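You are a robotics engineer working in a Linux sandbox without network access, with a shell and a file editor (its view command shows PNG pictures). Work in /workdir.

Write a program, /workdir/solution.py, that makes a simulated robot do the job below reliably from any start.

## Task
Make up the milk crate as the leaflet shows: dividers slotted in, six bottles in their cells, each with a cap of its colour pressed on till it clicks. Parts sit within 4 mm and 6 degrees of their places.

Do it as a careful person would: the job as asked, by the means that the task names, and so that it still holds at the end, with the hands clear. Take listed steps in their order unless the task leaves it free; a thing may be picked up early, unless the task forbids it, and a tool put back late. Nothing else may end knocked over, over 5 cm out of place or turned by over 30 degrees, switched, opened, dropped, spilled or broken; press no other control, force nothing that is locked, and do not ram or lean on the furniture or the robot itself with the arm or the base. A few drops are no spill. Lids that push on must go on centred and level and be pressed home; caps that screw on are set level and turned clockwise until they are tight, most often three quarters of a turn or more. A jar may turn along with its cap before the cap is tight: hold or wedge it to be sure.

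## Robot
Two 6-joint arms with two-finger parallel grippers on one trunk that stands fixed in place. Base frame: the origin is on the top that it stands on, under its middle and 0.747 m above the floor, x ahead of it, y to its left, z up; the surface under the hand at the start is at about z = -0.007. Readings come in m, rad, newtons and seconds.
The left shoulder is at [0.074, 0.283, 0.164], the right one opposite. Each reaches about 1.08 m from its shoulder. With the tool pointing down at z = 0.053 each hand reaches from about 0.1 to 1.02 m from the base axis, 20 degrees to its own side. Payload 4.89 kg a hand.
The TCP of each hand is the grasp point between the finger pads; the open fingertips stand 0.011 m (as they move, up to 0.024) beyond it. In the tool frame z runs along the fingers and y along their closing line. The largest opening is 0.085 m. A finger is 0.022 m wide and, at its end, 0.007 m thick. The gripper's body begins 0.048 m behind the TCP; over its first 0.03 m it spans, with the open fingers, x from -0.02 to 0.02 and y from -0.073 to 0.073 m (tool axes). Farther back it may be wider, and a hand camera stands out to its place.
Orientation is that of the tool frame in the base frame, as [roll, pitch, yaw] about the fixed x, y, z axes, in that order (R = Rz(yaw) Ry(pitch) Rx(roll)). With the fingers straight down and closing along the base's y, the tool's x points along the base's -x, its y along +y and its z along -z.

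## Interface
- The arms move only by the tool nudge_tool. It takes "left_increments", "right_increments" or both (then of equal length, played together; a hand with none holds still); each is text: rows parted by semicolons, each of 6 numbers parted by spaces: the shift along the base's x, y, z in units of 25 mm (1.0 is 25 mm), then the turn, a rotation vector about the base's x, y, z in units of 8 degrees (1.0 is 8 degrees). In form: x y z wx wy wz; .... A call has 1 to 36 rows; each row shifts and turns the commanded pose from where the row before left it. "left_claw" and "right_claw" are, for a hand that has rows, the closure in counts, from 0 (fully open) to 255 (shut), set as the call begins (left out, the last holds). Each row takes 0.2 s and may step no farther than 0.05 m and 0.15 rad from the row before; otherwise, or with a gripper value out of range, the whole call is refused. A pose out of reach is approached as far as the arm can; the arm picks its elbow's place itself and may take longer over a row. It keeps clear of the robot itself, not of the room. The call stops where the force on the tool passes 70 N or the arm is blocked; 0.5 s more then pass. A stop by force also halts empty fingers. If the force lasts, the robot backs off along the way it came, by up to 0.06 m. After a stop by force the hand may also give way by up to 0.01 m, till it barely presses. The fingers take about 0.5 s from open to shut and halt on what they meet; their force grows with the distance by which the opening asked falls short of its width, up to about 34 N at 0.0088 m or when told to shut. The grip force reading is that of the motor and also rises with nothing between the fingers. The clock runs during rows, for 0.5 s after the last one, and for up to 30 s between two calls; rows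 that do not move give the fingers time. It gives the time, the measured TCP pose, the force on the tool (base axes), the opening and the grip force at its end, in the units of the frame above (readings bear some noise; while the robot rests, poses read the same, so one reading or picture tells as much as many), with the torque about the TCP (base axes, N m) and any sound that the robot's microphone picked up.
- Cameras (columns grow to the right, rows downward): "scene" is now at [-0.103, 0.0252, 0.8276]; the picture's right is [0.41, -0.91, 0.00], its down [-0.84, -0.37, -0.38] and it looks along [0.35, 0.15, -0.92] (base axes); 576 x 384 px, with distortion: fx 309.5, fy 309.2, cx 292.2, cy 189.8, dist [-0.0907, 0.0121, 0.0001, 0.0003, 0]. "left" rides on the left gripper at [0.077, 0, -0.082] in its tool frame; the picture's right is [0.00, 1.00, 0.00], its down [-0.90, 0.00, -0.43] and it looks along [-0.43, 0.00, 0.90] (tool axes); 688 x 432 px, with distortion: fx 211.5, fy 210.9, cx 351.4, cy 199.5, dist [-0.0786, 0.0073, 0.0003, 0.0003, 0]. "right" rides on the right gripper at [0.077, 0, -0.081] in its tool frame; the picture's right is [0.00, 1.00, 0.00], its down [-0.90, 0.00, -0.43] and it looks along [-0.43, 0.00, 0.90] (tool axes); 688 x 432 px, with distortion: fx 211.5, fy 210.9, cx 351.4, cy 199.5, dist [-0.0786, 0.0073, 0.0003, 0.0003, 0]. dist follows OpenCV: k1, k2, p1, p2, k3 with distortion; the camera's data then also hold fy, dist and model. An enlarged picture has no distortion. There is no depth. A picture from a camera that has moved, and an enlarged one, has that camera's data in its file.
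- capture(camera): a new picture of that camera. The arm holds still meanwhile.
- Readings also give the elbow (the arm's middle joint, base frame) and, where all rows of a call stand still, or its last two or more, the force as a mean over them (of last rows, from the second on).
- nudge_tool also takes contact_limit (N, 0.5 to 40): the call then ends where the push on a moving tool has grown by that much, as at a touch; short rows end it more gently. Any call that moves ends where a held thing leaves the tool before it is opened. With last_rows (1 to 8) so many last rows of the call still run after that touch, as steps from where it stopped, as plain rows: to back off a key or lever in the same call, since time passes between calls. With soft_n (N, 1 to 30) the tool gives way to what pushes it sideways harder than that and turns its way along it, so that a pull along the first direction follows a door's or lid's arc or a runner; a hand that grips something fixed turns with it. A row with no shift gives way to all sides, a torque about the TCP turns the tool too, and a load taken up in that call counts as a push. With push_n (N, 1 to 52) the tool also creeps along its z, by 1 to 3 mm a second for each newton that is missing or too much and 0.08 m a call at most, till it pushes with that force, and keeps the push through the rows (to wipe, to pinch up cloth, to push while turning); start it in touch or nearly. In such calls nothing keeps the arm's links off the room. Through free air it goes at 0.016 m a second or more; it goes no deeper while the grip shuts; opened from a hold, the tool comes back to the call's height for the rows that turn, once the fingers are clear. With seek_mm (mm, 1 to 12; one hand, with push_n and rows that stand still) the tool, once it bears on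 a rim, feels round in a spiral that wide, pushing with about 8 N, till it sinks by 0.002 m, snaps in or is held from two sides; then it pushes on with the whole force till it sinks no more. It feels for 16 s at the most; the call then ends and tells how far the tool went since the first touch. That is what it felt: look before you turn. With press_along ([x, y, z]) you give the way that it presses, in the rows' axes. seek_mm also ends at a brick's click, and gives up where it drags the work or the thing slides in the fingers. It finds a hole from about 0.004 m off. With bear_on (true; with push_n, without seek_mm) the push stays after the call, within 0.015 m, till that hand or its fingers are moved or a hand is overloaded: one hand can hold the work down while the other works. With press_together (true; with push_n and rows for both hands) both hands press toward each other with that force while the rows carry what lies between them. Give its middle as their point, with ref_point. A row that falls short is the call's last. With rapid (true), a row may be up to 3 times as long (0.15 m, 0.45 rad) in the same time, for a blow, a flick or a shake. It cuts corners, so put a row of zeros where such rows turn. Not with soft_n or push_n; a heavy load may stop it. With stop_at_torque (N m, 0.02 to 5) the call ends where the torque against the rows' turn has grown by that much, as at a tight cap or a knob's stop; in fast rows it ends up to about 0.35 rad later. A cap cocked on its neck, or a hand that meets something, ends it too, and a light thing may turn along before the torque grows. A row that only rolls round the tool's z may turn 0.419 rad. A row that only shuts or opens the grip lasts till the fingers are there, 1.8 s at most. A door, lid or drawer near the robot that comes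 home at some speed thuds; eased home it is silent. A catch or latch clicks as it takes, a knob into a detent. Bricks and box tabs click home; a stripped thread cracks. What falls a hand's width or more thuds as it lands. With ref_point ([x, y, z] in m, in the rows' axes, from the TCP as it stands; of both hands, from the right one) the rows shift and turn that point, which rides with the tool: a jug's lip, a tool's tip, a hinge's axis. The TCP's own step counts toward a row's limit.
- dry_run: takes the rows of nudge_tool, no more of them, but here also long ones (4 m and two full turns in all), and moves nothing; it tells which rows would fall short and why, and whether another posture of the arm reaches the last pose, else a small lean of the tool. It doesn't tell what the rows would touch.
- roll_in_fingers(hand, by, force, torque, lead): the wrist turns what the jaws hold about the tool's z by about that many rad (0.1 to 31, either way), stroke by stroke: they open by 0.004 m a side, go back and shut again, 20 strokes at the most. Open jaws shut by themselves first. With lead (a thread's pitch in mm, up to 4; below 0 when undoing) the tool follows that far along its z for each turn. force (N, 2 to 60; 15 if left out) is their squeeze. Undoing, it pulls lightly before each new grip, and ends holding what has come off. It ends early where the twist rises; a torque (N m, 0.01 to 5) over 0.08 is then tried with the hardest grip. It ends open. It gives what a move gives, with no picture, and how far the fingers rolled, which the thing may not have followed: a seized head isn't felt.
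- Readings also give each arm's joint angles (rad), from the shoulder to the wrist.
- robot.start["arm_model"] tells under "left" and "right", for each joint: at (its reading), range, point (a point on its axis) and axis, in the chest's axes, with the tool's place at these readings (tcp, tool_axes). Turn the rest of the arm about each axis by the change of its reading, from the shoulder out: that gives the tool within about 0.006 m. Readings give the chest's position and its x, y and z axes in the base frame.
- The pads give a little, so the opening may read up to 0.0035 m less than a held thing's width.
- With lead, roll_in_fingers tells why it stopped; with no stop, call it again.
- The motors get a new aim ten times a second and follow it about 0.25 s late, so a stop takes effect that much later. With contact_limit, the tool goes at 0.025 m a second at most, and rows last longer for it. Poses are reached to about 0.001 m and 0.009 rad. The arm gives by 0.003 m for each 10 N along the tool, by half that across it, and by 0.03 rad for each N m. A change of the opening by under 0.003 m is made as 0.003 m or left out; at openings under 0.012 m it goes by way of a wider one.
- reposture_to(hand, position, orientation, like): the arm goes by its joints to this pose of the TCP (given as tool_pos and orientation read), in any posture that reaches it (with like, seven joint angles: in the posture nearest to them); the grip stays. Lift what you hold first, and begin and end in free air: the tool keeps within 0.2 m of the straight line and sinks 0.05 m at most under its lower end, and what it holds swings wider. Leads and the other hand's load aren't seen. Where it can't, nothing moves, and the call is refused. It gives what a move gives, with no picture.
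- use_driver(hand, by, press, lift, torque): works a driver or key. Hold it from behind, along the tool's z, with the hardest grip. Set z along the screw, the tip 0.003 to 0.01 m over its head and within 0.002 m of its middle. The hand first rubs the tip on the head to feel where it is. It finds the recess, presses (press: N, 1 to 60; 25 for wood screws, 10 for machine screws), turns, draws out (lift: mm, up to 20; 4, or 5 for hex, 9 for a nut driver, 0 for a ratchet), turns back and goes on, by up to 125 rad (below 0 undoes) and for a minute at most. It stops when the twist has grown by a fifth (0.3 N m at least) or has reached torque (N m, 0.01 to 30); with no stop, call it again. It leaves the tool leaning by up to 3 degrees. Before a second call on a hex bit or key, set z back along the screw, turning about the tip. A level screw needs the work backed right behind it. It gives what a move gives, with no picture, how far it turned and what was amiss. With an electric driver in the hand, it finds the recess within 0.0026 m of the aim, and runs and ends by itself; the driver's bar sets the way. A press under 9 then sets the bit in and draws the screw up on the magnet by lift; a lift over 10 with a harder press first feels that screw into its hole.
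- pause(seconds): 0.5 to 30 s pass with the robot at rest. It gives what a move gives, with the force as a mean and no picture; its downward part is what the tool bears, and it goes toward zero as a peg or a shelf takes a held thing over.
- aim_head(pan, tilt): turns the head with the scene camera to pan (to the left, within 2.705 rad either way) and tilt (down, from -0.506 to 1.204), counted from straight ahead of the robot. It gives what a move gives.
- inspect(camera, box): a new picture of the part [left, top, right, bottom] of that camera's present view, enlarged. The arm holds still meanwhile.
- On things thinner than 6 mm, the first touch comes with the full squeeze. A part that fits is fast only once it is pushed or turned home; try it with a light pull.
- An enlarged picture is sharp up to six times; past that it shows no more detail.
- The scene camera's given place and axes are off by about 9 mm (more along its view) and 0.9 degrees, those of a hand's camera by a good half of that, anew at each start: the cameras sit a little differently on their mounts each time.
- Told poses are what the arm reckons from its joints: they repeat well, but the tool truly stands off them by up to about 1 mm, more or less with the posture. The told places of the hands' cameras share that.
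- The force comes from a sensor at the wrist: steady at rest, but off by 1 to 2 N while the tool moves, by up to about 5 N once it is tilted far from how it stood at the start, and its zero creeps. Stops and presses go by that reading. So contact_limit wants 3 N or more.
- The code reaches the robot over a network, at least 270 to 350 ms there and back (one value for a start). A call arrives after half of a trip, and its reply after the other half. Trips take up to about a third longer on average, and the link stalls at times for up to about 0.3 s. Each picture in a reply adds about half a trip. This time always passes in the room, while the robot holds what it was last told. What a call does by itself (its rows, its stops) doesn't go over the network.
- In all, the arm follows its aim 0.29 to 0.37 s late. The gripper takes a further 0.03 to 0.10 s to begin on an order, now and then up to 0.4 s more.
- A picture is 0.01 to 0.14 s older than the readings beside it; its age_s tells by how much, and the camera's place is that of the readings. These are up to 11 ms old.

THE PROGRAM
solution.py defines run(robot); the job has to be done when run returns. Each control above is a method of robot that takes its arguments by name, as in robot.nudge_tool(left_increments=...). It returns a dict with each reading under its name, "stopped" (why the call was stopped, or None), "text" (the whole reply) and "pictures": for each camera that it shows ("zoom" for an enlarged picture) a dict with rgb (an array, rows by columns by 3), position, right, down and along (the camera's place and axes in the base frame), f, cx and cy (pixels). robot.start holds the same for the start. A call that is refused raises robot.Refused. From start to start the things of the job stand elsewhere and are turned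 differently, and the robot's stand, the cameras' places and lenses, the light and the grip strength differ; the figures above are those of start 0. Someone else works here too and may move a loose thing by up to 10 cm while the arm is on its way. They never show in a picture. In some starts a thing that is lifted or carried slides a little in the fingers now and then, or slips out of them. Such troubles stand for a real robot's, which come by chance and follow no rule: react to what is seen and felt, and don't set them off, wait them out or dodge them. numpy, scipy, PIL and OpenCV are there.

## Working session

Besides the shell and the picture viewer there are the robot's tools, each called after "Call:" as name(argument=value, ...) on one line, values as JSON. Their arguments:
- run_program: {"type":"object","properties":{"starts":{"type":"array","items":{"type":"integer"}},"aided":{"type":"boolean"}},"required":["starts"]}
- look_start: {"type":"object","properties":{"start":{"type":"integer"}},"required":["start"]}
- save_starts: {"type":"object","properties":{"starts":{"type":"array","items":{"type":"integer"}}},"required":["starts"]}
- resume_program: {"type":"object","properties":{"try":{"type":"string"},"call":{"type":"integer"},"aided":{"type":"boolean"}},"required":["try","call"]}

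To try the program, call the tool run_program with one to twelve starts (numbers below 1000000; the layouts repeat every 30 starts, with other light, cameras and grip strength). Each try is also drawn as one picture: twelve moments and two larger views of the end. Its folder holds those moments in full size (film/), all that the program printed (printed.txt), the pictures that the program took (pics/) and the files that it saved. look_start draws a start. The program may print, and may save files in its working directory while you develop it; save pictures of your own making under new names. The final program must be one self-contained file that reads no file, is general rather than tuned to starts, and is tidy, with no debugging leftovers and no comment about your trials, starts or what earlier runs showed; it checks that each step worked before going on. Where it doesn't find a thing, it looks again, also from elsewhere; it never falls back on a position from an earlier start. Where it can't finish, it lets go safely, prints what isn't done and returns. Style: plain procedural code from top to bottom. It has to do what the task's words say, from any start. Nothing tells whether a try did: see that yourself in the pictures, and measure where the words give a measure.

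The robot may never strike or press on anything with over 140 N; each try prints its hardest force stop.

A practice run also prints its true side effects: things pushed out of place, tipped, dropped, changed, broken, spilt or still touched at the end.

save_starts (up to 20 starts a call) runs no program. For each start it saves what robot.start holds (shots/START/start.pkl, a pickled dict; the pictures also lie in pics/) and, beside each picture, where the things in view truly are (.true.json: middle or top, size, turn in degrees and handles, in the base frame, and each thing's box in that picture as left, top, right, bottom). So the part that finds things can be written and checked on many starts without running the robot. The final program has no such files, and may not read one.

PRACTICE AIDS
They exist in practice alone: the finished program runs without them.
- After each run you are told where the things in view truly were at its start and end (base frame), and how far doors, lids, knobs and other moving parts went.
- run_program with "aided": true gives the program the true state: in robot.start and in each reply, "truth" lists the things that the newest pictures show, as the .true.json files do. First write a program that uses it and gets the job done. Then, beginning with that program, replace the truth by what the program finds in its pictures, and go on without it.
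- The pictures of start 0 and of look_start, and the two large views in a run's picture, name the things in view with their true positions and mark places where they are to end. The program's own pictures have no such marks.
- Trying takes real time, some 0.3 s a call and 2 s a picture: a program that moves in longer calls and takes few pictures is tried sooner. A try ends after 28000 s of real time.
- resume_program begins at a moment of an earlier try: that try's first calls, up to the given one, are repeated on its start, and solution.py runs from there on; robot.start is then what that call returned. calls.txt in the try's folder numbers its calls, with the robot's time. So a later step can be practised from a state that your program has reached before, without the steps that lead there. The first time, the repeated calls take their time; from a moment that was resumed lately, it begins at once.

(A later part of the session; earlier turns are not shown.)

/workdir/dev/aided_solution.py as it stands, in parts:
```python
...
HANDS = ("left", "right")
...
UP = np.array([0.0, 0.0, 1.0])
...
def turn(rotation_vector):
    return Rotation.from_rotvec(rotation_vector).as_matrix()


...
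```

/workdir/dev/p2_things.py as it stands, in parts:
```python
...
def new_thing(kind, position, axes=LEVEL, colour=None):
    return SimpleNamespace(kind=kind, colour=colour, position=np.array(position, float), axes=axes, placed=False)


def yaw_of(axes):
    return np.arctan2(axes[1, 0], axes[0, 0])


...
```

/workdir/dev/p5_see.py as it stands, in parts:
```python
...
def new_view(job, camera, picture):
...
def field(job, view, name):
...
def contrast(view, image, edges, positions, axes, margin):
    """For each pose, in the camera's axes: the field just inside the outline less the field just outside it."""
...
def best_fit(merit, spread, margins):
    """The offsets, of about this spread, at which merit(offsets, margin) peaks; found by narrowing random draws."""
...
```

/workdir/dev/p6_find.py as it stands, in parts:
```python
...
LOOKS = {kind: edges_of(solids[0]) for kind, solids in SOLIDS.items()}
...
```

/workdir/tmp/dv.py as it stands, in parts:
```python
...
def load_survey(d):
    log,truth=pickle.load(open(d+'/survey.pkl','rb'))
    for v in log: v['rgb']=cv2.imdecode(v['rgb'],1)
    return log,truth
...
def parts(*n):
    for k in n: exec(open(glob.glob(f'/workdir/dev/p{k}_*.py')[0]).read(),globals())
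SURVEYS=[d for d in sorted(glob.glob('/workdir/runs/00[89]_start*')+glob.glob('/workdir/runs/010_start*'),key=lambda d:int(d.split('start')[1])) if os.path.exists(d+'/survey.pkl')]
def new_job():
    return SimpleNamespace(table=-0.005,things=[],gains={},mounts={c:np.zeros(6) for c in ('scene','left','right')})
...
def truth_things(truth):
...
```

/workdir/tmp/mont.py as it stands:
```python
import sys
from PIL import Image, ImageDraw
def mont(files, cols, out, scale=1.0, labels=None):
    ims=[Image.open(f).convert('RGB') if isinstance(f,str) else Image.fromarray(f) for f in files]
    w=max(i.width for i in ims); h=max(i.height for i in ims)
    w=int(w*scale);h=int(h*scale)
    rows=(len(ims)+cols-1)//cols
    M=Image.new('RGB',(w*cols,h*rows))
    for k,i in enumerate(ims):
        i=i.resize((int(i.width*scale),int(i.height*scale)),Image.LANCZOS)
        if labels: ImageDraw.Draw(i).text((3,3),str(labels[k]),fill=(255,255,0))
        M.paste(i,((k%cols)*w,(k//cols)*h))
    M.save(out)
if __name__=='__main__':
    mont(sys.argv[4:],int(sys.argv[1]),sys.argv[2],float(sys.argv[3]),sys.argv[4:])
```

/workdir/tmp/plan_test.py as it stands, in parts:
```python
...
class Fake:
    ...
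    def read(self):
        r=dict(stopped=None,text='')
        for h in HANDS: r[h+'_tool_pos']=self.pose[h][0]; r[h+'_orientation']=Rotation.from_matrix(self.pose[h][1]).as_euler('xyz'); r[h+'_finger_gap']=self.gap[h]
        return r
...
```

View /workdir/tmp/m1.png

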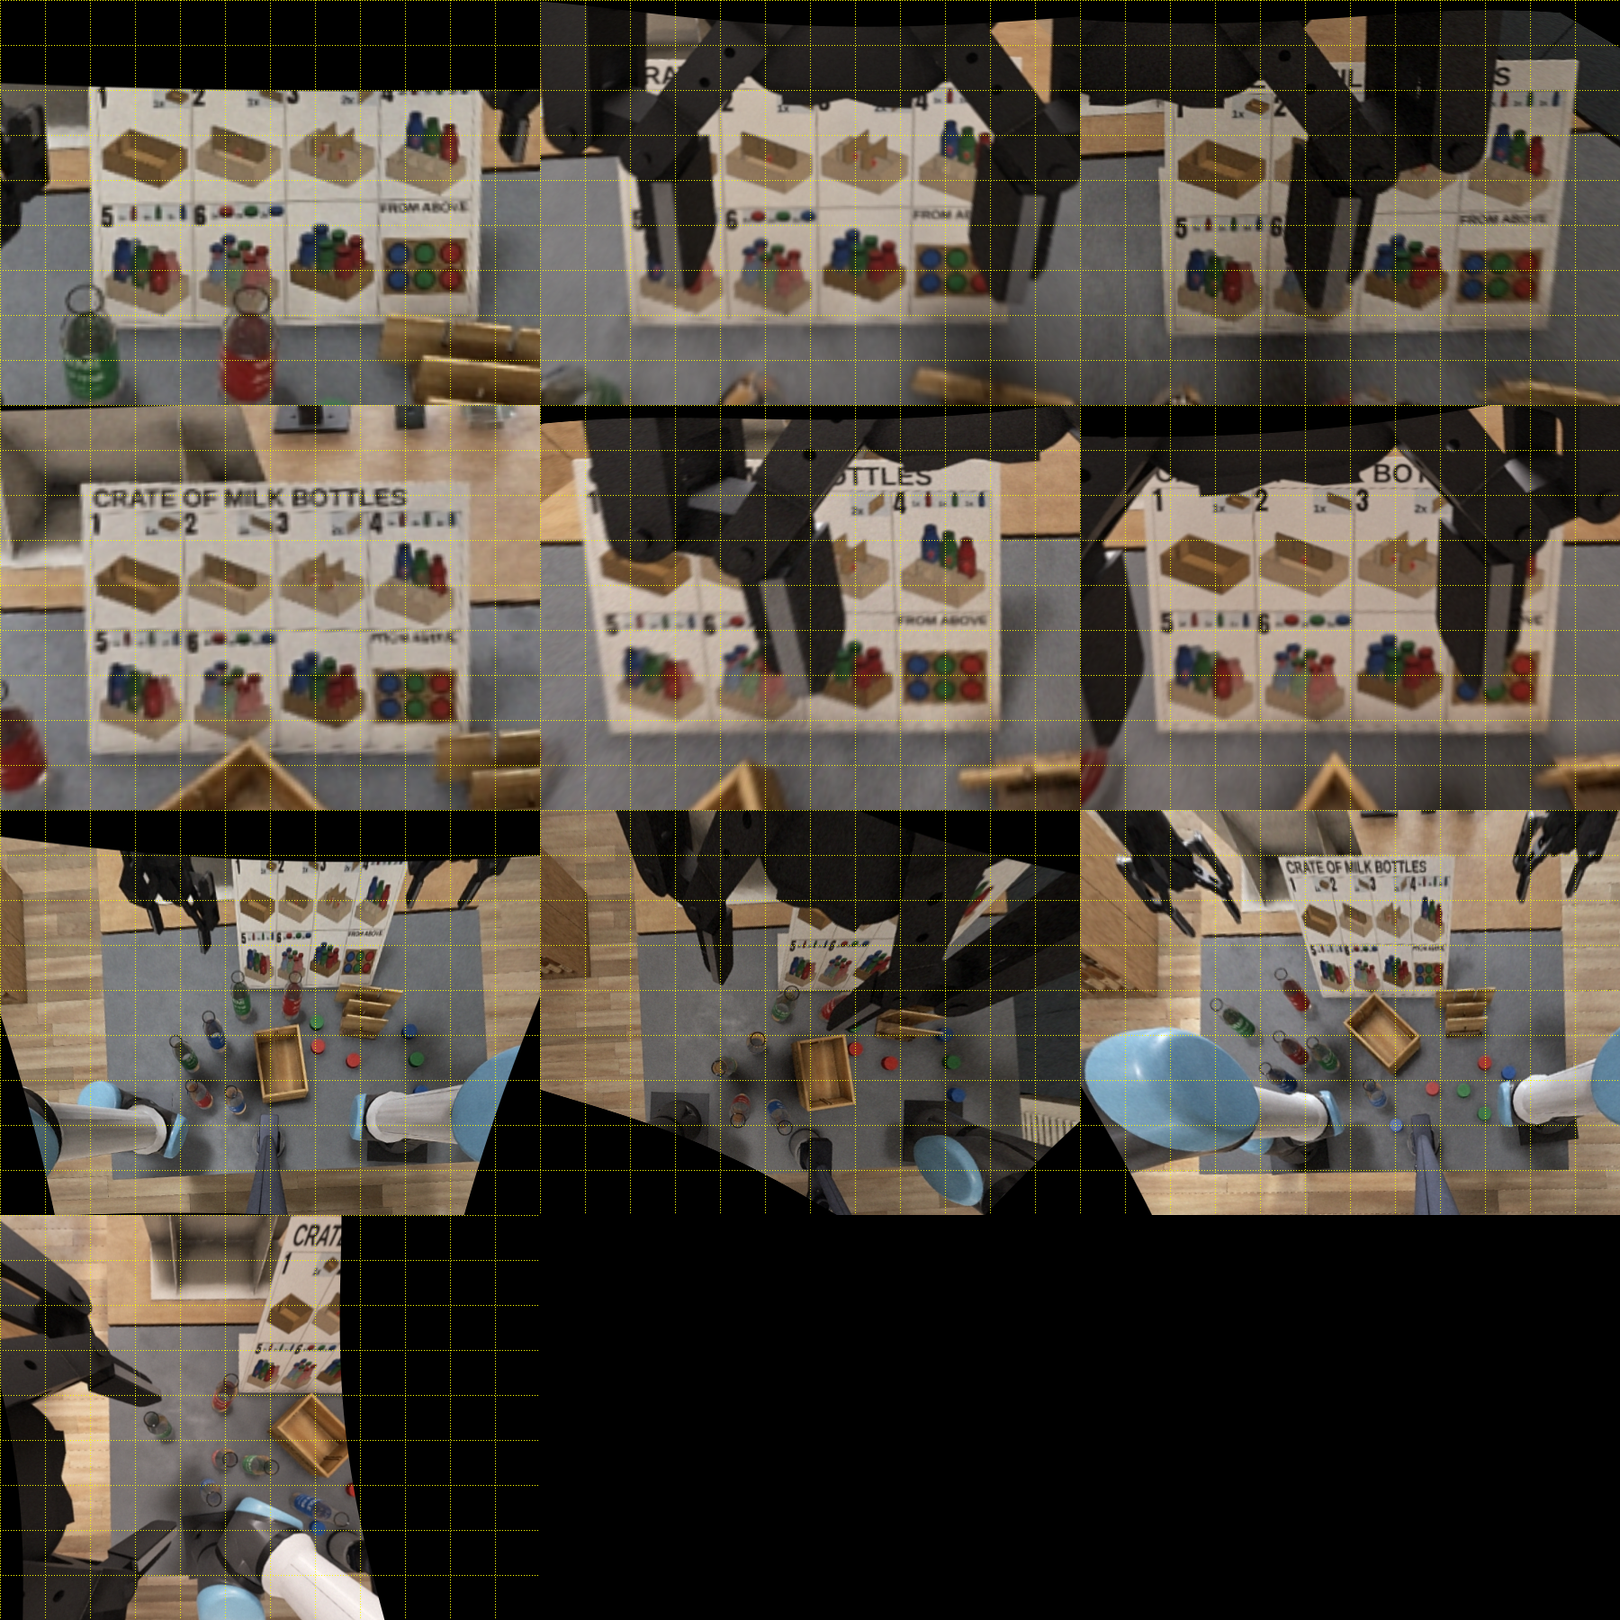

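```bash
cd /workdir && cat >> dev/p6_find.py <<'E'
def calibrate(job, views, crate, crate_spread):
    """Fits how a camera sits on its mount, and the crate's pose with it, to that camera's views of the crate."""
    images = [field(job, view, "wood") for view in views]

    def merit(offsets, margin):
        positions, axes = crate.position + offsets[:, 6:9], turn(offsets[:, 9:] * UP) @ crate.axes
        back = turn(-offsets[:, 3:6])
        return np.mean([contrast(view, image, LOOKS["crate"],
                                 np.einsum("nij,nj->ni", back, (positions - view.position) @ view.axes - offsets[:, :3]),
                                 back @ view.axes.T @ axes, margin) for view, image in zip(views, images)], 0)

    offsets, score = best_fit(merit, [0.004] * 3 + [0.008] * 3 + [crate_spread] * 3 + [4 * crate_spread], (0.02, 0.001))
    job.mounts[views[0].camera] = offsets[:6]
    crate.position, crate.axes = crate.position + offsets[6:9], turn(offsets[9] * UP) @ crate.axes
    return score


E
cat > tmp/t2.py <<'E'
exec(open('tmp/dv.py').read())
parts(0,1,2,5,6)
import time
res={}
for d in SURVEYS[int(sys.argv[1])::2]:
    log,truth=load_survey(d); job=new_job(); T=truth_things(truth); t0=time.time()
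    V=[new_view(job,v['camera'],v) for v in log]
    c=[t for t in T if t.kind=='crate'][0]; out=d[-7:]
    for h in HANDS:
        o=new_thing('crate',np.r_[c.position[:2]+np.random.normal(0,.006,2),-0.005],turn(np.random.normal(0,.02)*UP)@c.axes,'wood')
        W=[w for w,v in zip(V,log) if v['tag']=='cal' and v['camera']==h]
        if len(W)<2: continue
        s=calibrate(job,W,o,0.006)
        out+=' | %d %.2f %s %.1f  %s %s'%(len(W),s,((o.position-c.position)*1000).round(1),np.degrees(yaw_of(o.axes@c.axes.T)),(job.mounts[h][:3]*1000).round(1),np.degrees(job.mounts[h][3:]).round(2))
    print(out,'%.1fs'%(time.time()-t0),flush=True)
    pickle.dump(job.mounts,open(d+'/mounts.pkl','wb'))
E
export OMP_NUM_THREADS=1; timeout 550 python3 tmp/t2.py 0 > tmp/o1.txt 2>&1 & timeout 550 python3 tmp/t2.py 1 > tmp/o2.txt 2>&1; wait; cat tmp/o1.txt tmp/o2.txt
```

```text
_start0 | 4 0.60 [ 0.2 -0.1 -2.4] -0.2  [-7.2  1.5 -1.1] [-0.32  0.06  0.04] | 4 0.57 [ 0.4 -0.  -1.2] -0.4  [-4.1 -2.7 11.9] [ 0.28  0.16 -0.19] 1.3s
_start2 | 4 0.64 [ 0.3  0.3 -1.7] 0.1  [ 6.1 -5.2  4.1] [-0.15  0.23 -0.04] 0.7s
_start4 | 4 0.55 [-0.8  0.  -1.2] 0.7  [  3.   -4.  -15.8] [-0.1   0.29 -0.05] | 4 0.57 [-0.5  0.3 -1.2] 0.6  [-2.2 -0.7  1.6] [-0.54  0.15 -0.03] 1.2s
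_start6 | 4 0.61 [ 1.   0.8 -2.1] 0.0  [-2.7 -3.5  1.8] [ 0.29 -0.2   0.04] | 4 0.64 [ 0.9  0.2 -0.6] 0.3  [-4.3 -5.   1.2] [-0.4   0.28 -0.29] 1.3s
_start8 | 4 0.63 [ 0.1  0.2 -1.3] -0.4  [-2.6  0.2  3.3] [-0.35  0.38 -0.12] | 4 0.66 [ 0.4  0.3 -1.8] -0.5  [3.  3.1 0.4] [-0.27  0.03 -0.13] 1.3s
start10 | 4 0.58 [ 0.5 -0.  -1.6] -0.4  [-1.2  2.6 11.3] [ 0.31  0.12 -0.15] | 4 0.68 [ 0.7  0.5 -0.8] -0.2  [ 2.1 -1.5  6.7] [-0.02 -0.21  0.12] 1.3s
start12 | 4 0.60 [-0.9 -0.2 -1.3] 0.3  [-4.   3.2  7.1] [0.1  0.63 0.09] | 4 0.61 [-0.7 -0.5  0.8] -0.4  [-4.  -2.7  8.5] [-0.01 -0.31 -0.09] 1.2s
start14 | 4 0.61 [-1.3 -0.3 -1.3] -0.2  [-2.5  0.4 -0.8] [0.22 0.64 0.11] | 4 0.59 [-1.5  0.1  0. ] 0.1  [-2.5 -3.9 17. ] [0.1  0.1  0.04] 1.2s
start16 | 4 0.59 [-0.4 -0.4 -1.2] -0.8  [4.4 1.2 4.8] [-0.36 -0.03 -0.11] | 4 0.58 [-0.1 -0.7 -0.7] -0.4  [ 0.  -0.3  6.4] [0.42 0.25 0.12] 1.2s
start19 | 4 0.63 [-0.8 -0.2 -0.9] -0.2  [ 2.9 -5.6 -3. ] [0.25 0.2  0.04] | 4 0.62 [ 0.4 -0.8 -1.6] -0.3  [-4.3  1.2  1.5] [-0.43 -0.04 -0.1 ] 1.3s
start21 | 4 0.59 [ 0.5  0.3 -2. ] 0.4  [3.1 2.3 6.8] [-0.03 -0.42 -0.48] 0.6s
start23 | 4 0.57 [-0.1 -0.1 -1.6] -0.5  [-1.5 -2.6 -8.1] [ 0.05  0.36 -0.09] | 4 0.61 [-0.9 -0.7 -2.1] -0.1  [ 6.1 -3.7 -4.3] [-0.16  0.28 -0.09] 1.2s
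start25 | 4 0.62 [-0.7 -0.2 -0.7] 0.3  [ 2.2  1.5 10.9] [-0.26  0.23 -0.31] | 4 0.59 [-0.4 -0.4 -1.4] -0.6  [ -0.8  -0.3 -12.2] [-0.2   0.74  0.12] 1.3s
start27 | 4 0.58 [-0.1 -0.9 -1.2] 0.1  [2.  4.9 5.1] [ 0.12 -0.08 -0.12] | 4 0.60 [ 0.2 -0.8 -1.2] 0.2  [ 6.9 -1.4 -3.1] [-0.08 -0.41 -0.18] 1.3s
start31 | 4 0.56 [0.2 0.2 0.1] 0.4  [-3.7 -0.1 -5.1] [-0.41  0.42  0.4 ] | 4 0.61 [ 0.5  0.3 -1.7] 0.7  [-2.   0.4  5.4] [-0.25  0.1  -0.26] 1.3s
start36 | 4 0.60 [-0.3 -0.2 -2. ] 0.2  [ 3.5 -7.   3.1] [-0.22 -0.48 -0.09] | 4 0.59 [ 0.6 -0.1 -0.4] -0.0  [-3.3 -6.   0.6] [-0.22  0.5   0.26] 1.2s
start45 | 4 0.60 [-0.4 -0.2 -1.2] 0.9  [ 1.1 -2.5 -6.7] [ 0.41  0.62 -0.09] | 4 0.63 [ 0.6  0.3 -1.2] 0.3  [ 4.6 -4.  -6.1] [-0.51  0.02 -0.09] 1.3s
_start1 | 4 0.59 [-0.1  0.5 -1.7] 0.0  [-3.1  0.7 -0. ] [ 0.07 -0.19  0.01] | 4 0.58 [ 0.3  0.5 -1.1] 0.1  [-4.4 -5.8  4.8] [ 0.05  0.63 -0.22] 1.3s
_start3 | 4 0.62 [ 0.3 -1.1 -0.9] 0.5  [-3.9 -5.1  6.5] [-0.1  -0.57 -0.27] | 4 0.60 [ 0.4 -0.6 -0.8] -0.0  [1.1 2.5 7.1] [ 0.22 -0.16 -0.36] 1.2s
_start5 | 4 0.58 [-0.8 -0.7 -0.8] 0.5  [-4.2 -0.8  1.2] [-0.24  0.2   0.13] | 4 0.65 [-0.1 -0.3 -0.7] 0.1  [ 2.  -3.9  6.7] [-0.24 -0.42  0.06] 1.2s
_start7 | 4 0.60 [ 0.2 -0.8 -0.9] 0.3  [ 3.1 -1.5 -0.9] [-0.69 -0.13  0.19] | 4 0.61 [-0.3 -0.6 -0.2] 0.1  [ 1.1 -2.9 -3.2] [0.16 0.76 0.05] 1.2s
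_start9 | 4 0.57 [ 0.5  0.6 -0.9] 1.0  [ 2.8 -0.3  2. ] [-0.24  0.16  0.25] | 4 0.56 [ 0.4  0.5 -2.1] 0.2  [ 2.6 -2.2 -7.1] [-0.41 -0.18 -0.02] 1.2s
start11 | 4 0.61 [-0.3 -0.1 -0.9] 0.2  [ 2.6 -1.1 11.6] [-0.25  0.61 -0.4 ] | 4 0.60 [-0.2 -0.4 -0.5] -0.0  [ 3.2 -3.5  1.9] [-0.17  0.09 -0.27] 1.2s
start13 | 4 0.71 [ 0.2 -0.2 -1. ] 0.4  [ 3.1 -1.9  5.1] [-0.11 -0.28  0.44] 0.6s
start15 | 4 0.63 [ 0.4 -0.2 -1.5] 0.7  [-0.  -2.9  9.2] [-0.12  0.37 -0.13] | 4 0.68 [ 0.9 -0.5 -1.5] 0.4  [-0.1 -6.8  5. ] [-0.61  0.4  -0.42] 1.3s
start17 | 4 0.55 [-0.7 -0.2 -2.4] 0.3  [ 0.3 -7.4  8.1] [-0.22 -0.23 -0.1 ] | 4 0.56 [-0.5  0.  -2.2] -0.4  [ 0.9 -0.3  4. ] [-0.24  0.13 -0.38] 1.3s
start20 | 4 0.60 [-0.3  0.5 -0.8] 0.8  [ 2.2 -1.1 -9.1] [-0.23 -0.05 -0.11] | 4 0.62 [-0.1  0.3 -1.5] -0.1  [-0.2  0.5 -1.1] [-0.25  0.51  0.44] 1.3s
start22 | 4 0.62 [-0.7  0.7 -1.8] 0.1  [ 4.2 -2.1 -4.2] [ 0.12  0.18 -0.01] | 3 0.58 [-0.2  0.1  4.1] 0.4  [-2.7 -0.2  0.9] [-0.58  0.4  -0.11] 1.2s
start24 | 4 0.57 [-0.2  0.4 -1.1] 0.2  [ 2.7 -5.5  0.4] [0.33 0.77 0.02] | 4 0.57 [-0.4  0.5 -2.7] 0.6  [ 5.6 -0.2  4.4] [-0.   -0.48  0.25] 1.3s
start26 | 4 0.59 [-0.6  0.5 -1.5] -0.4  [-1.8 -6.3  0.9] [-0.04  0.38  0.07] | 4 0.60 [-0.4  0.7 -1. ] 0.2  [ 0.2 -0.1  1. ] [ 0.04 -0.17 -0.06] 1.2s
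start29 | 3 0.55 [-0.8 -0.9  0.1] -1.0  [ 5.1 -0.3 -6.8] [ 0.67 -0.26 -0.33] | 4 0.64 [ 0.  -0.5  0.2] -0.3  [ 0.6  3.5 10. ] [0.28 0.36 0.14] 1.1s
start34 | 4 0.59 [-0.3 -0.2 -1.2] 0.4  [ 5.  -1.1 -4.3] [-0.18 -0.58 -0.5 ] | 4 0.63 [ 0.6  0.4 -0.8] 0.4  [ 3.7 -2.3 -0.2] [-0.09  0.29  0.01] 1.3s
start42 | 4 0.53 [-0.6 -0.4 -1.8] 0.1  [5.3 1.3 7.3] [-0.05  0.64 -0.01] | 4 0.59 [-0.4 -0.2 -1.2] -0.6  [-1.  -3.8  2.8] [-0.22 -0.41 -0.04] 1.2s
start58 | 4 0.49 [-0.1 -1.5 -0.9] 0.0  [ 4.7 -5.3  3.1] [ 0.07 -0.28 -0.32] | 4 0.55 [-0.  -0.1 -1.6] -0.3  [-0.4 -3.4  0. ] [-0.34  0.18  0.11] 1.2s
```

```bash
cd /workdir && ls && ls dev tmp | head -100 && wc -l dev/p*.py dev/x6.py
```

```text
dev
pics
runs
shots
solution.py
start0
tmp
dev:
aided_solution.py
p0_head.py
p1_arm.py
p2_things.py
p3_plan.py
p4_move.py
p5_see.py
p6_find.py
p7_grip.py
x1.py
x2.py
x3.py
x4.py
x5.py
x6.py
x7.py
x8.py
x_base.py

tmp:
a.py
an1.py
dv.py
m1.png
m2.png
m3.png
mont.py
o1.txt
o2.txt
plan_test.py
probe_fit.py
t1.py
t2.py
   11 dev/p0_head.py
  110 dev/p1_arm.py
   84 dev/p2_things.py
  157 dev/p3_plan.py
   92 dev/p4_move.py
  130 dev/p5_see.py
   72 dev/p6_find.py
  133 dev/p7_grip.py
  155 dev/x6.py
  944 total
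```

```bash
cd /workdir && cat dev/p0*.py dev/p1*.py dev/p2*.py
```

```text
"""Makes up the milk crate: slots the dividers in, stands the bottles in their cells and presses the caps on."""
import itertools
from types import SimpleNamespace

import cv2
import numpy as np
from scipy import ndimage
from scipy.optimize import least_squares
from scipy.sparse.csgraph import dijkstra
from scipy.spatial.transform import Rotation

# ---------------------------------------------------------------- the arms' geometry

HANDS = ("left", "right")
OTHER = {"left": "right", "right": "left"}
MIRROR = {"left": np.array([1.0, -1.0, 1.0]), "right": np.ones(3)}  # the left arm mirrors the right one
UP = np.array([0.0, 0.0, 1.0])
SHOULDER = np.array([0.06, -0.42, 0.164])  # where the right arm's first two axes cross
UPPER_ARM, FOREARM, SIDESTEP, WRIST, HAND = 0.425, 0.392, 0.134, 0.1, 0.242
JOINT_LOW = np.array([-2.9, -1.6, 0.25, -1.1, 0.35, -3.0])
JOINT_HIGH = np.array([2.9, 1.9, 2.8, 4.7, 2.8, 3.0])
FULL_GAP = 0.085


def unit(v):
    return v / np.maximum(np.linalg.norm(v, axis=-1, keepdims=True), 1e-12)


def turn(rotation_vector):
    return Rotation.from_rotvec(rotation_vector).as_matrix()


def turn_between(start, end):
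    return Rotation.from_matrix(end @ np.swapaxes(start, -1, -2)).as_rotvec()


def heading(angle):
    return np.array([np.cos(angle), np.sin(angle), 0.0])


def tool_axes(yaw, tilt=0.0):
    """Fingers down with the camera on the side `yaw`; `tilt` swings the fingertips toward that side."""
    x = heading(yaw)
    return np.stack([x, np.cross(-UP, x), -UP], 1) @ turn([0.0, tilt, 0.0])


def forward(hand, joints):
    """TCP, tool axes and the links as capsules (start, end, radius) for one or many sets of joint angles."""
    q1, q2, q3, q4, q5, q6 = np.moveaxis(np.asarray(joints, float), -1, 0)[..., None]
    out = np.concatenate([np.cos(q1), np.sin(q1), 0 * q1], -1)
    side = np.concatenate([-np.sin(q1), np.cos(q1), 0 * q1], -1)
    pitch = q2 + q3 - q4 + np.pi / 2
    upper, fore, wrist, hang = (np.sin(a) * out + np.cos(a) * UP for a in (q2, q2 + q3, pitch, pitch + np.pi / 2))
    z = hang * np.sin(q5) + side * np.cos(q5)
    x = -wrist * np.cos(q6) - np.cross(z, wrist) * np.sin(q6)
    shoulder = SHOULDER + 0 * out
    elbow = shoulder + UPPER_ARM * upper
    cuff = elbow + FOREARM * fore
    knuckle = cuff + SIDESTEP * side + WRIST * wrist
    links = [(shoulder - 0.15 * UP, shoulder + 0.01 * side, 0.076),
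             (shoulder + 0.138 * side - 0.004 * upper, elbow + 0.138 * side, 0.081),
             (elbow + 0.007 * side, cuff + 0.007 * side, 0.06),
             (cuff, cuff + 0.127 * side, 0.05),
             (knuckle - 0.1 * wrist, knuckle, 0.05),
             (knuckle, knuckle + 0.14 * z, 0.046)]
    m = MIRROR[hand]
    x, z = x * m, z * m
    return knuckle * m + HAND * z, np.stack([x, np.cross(z, x), z], -1), [(a * m, b * m, r) for a, b, r in links]


def inverse(hand, position, axes):
    """Joint angles (elbow up, wrist outward) for one or many poses; NaN where the pose is out of reach."""
    m = MIRROR[hand]
    x, z = axes[..., 0] * m, axes[..., 2] * m
    knuckle = position * m - HAND * z - SHOULDER
    with np.errstate(invalid="ignore", divide="ignore"):
        q1 = np.arctan2(knuckle[..., 1], knuckle[..., 0])
        q1 = q1 - np.arcsin(SIDESTEP / np.hypot(knuckle[..., 0], knuckle[..., 1]))
        q1 = (q1 + np.pi) % (2 * np.pi) - np.pi
        out = np.stack([np.cos(q1), np.sin(q1), 0 * q1], -1)
        side = np.cross(UP, out)
        q5 = np.arccos(np.sum(z * side, -1))
        wrist = unit(np.cross(z, side))
        cuff = knuckle - WRIST * wrist
        reach, rise = np.sum(cuff * out, -1), cuff[..., 2]
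        q3 = np.arccos((reach ** 2 + rise ** 2 - UPPER_ARM ** 2 - FOREARM ** 2) / (2 * UPPER_ARM * FOREARM))
        q2 = np.arctan2(reach, rise) - np.arctan2(FOREARM * np.sin(q3), UPPER_ARM + FOREARM * np.cos(q3))
        q4 = q2 + q3 + np.arctan2(wrist[..., 2], np.sum(wrist * out, -1))
        q6 = np.arctan2(-np.sum(x * np.cross(z, wrist), -1), -np.sum(x * wrist, -1))
    return np.stack([q1, q2, q3, q4, q5, q6], -1)


def claw_count(gap):
    return int(round(255 * (1 - np.clip(gap / FULL_GAP, 0, 1))))


def tip_length(gap):
    """How far the fingertips stand beyond the TCP: the linkage pushes them out as it closes."""
    return float(np.sqrt(0.057 ** 2 - (gap / 2 - 0.005) ** 2) - 0.032)


def hand_balls(gap):
    """The fingers, their linkage and the camera as balls (x, y, z, radius) in the tool frame."""
    tip, y = tip_length(gap), gap / 2
    balls = [(0.08, 0, -0.092, 0.022), (0.05, 0, -0.1, 0.012)]
    for s in (-1, 1):
        for x in (-0.0075, 0.0, 0.0075):
            balls += [(x, s * (y + 0.004), tip - 0.004, 0.004), (x, s * (y + 0.005), tip - 0.014, 0.005),
                      (x, s * (y + 0.007), tip - 0.026, 0.007)]
        for x in (-0.009, 0.009):
            balls += [(x, s * (y + 0.011), tip - 0.044, 0.01), (x, s * (y + 0.024), tip - 0.052, 0.01),
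                      (x, s * (y / 2 + 0.038), tip / 2 - 0.068, 0.012), (x, s * (y / 3 + 0.043), -0.08, 0.014)]
    return np.array(balls)


def segment_distance(points, start, end):
    along, offset = end - start, points - start
    share = np.clip(np.sum(offset * along, -1) / np.maximum(np.sum(along * along, -1), 1e-12), 0, 1)
    return np.linalg.norm(offset - share[..., None] * along, axis=-1)


# ---------------------------------------------------------------- the things of the job
# A thing is a record with a kind, a colour and a pose. Its frame lies in the middle of its foot, z up, x along it.

CRATE = np.array([0.204, 0.14, 0.066])
WALL = 0.008  # the crate's walls and floor, and the rack's floor
CELL = 0.064
BOARDS = {"long divider": np.array([0.186, 0.004, 0.074]), "short divider": np.array([0.122, 0.004, 0.074])}
RACK_PITCH = 0.045
BOTTLE_RADIUS, BOTTLE_HEIGHT, NECK_RADIUS = 0.028, 0.146, 0.018
CAP_RADIUS, CAP_HEIGHT = 0.022, 0.014
SHEET_WIDTH, SHEET_LENGTH, SHEET_SLOPE = 0.42, 0.32, 0.96
LEVEL = np.eye(3)
SHEET_AXES = turn([SHEET_SLOPE, 0.0, 0.0])


def block(size, foot=0.0):
    return False, np.array([0.0, 0.0, foot + size[2] / 2]), LEVEL, np.array(size) / 2


def drum(radius, foot, top):
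    return True, np.array([0.0, 0.0, (foot + top) / 2]), LEVEL, np.array([radius, radius, (top - foot) / 2])


# What each kind fills, as solids (is round, middle, axes, half sizes).
SOLIDS = {
    "crate": [block(CRATE)],
    "rack": [block([0.12, 0.12, 0.024])],
    "leaflet": [(False, SHEET_AXES[:, 1] * SHEET_LENGTH / 2, SHEET_AXES, np.array([SHEET_WIDTH, SHEET_LENGTH, 0.004]) / 2)],
    "long divider": [block(BOARDS["long divider"])],
    "short divider": [block(BOARDS["short divider"])],
    "bottle": [drum(BOTTLE_RADIUS, 0, 0.105), drum(0.023, 0.105, 0.12), drum(NECK_RADIUS, 0.12, BOTTLE_HEIGHT)],
    "cap": [drum(CAP_RADIUS, 0, CAP_HEIGHT)],
}
MAST = [
    drum(0.046, 0.0, 0.075),
    block([0.18, 0.046, 0.025], 0.075),
    (True, np.array([-0.0875, 0.0, 0.45]), turn([0.0, -0.245, 0.0]), np.array([0.02, 0.02, 0.37])),
    (False, np.array([-0.13, 0.0, 0.84]), LEVEL, np.array([0.08, 0.1, 0.07])),
]
BASE_PLATES = [(False, np.array([0.06, y, 0.0]), LEVEL, np.array([0.09, 0.09, 0.004])) for y in (-0.42, 0.42)]


def new_thing(kind, position, axes=LEVEL, colour=None):
    return SimpleNamespace(kind=kind, colour=colour, position=np.array(position, float), axes=axes, placed=False)


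def yaw_of(axes):
    return np.arctan2(axes[1, 0], axes[0, 0])


def in_base(thing, points):
    return thing.position + np.asarray(points) @ thing.axes.T


def solids_of(things):
    return [(is_round, in_base(thing, middle), thing.axes @ axes, half)
            for thing in things for is_round, middle, axes, half in SOLIDS[thing.kind]]


def solid_distance(points, solids):
    """The distance from each point to the nearest of the solids (below zero inside)."""
    nearest = np.full(points.shape[:-1], 9.0)
    for is_round, middle, axes, half in solids:
        x, y, z = np.moveaxis(np.abs((points - middle) @ axes), -1, 0)
        beyond = [np.hypot(x, y) - half[0], z - half[2]] if is_round else [x - half[0], y - half[1], z - half[2]]
        outside = np.sqrt(sum(np.maximum(b, 0) ** 2 for b in beyond))
        nearest = np.minimum(nearest, outside + np.minimum(np.max(beyond, 0), 0))
    return nearest


def load_balls(kind, hold):
    """A thing that is held at this pose in the tool frame, as balls (x, y, z, radius)."""
    if kind in BOARDS:
        half = BOARDS[kind][0] / 2 - 0.003
        balls = [(x, 0, z, 0.003) for x in np.linspace(-half, half, 9) for z in (0.003, 0.037, 0.071)]
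    elif kind == "bottle":
        balls = [(0, 0, z, BOTTLE_RADIUS) for z in (0.028, 0.05, 0.07, 0.09)] + [(0, 0, 0.13, 0.02)]
        balls += [(*(0.022 * heading(a) + 0.006 * UP), 0.006) for a in np.arange(8) * np.pi / 4]
    else:
        balls = [(*(0.015 * heading(a) + 0.007 * UP), 0.007) for a in np.arange(8) * np.pi / 4]
    balls = np.array(balls)
    return np.c_[in_base(hold, balls[:, :3]), balls[:, 3]]
```

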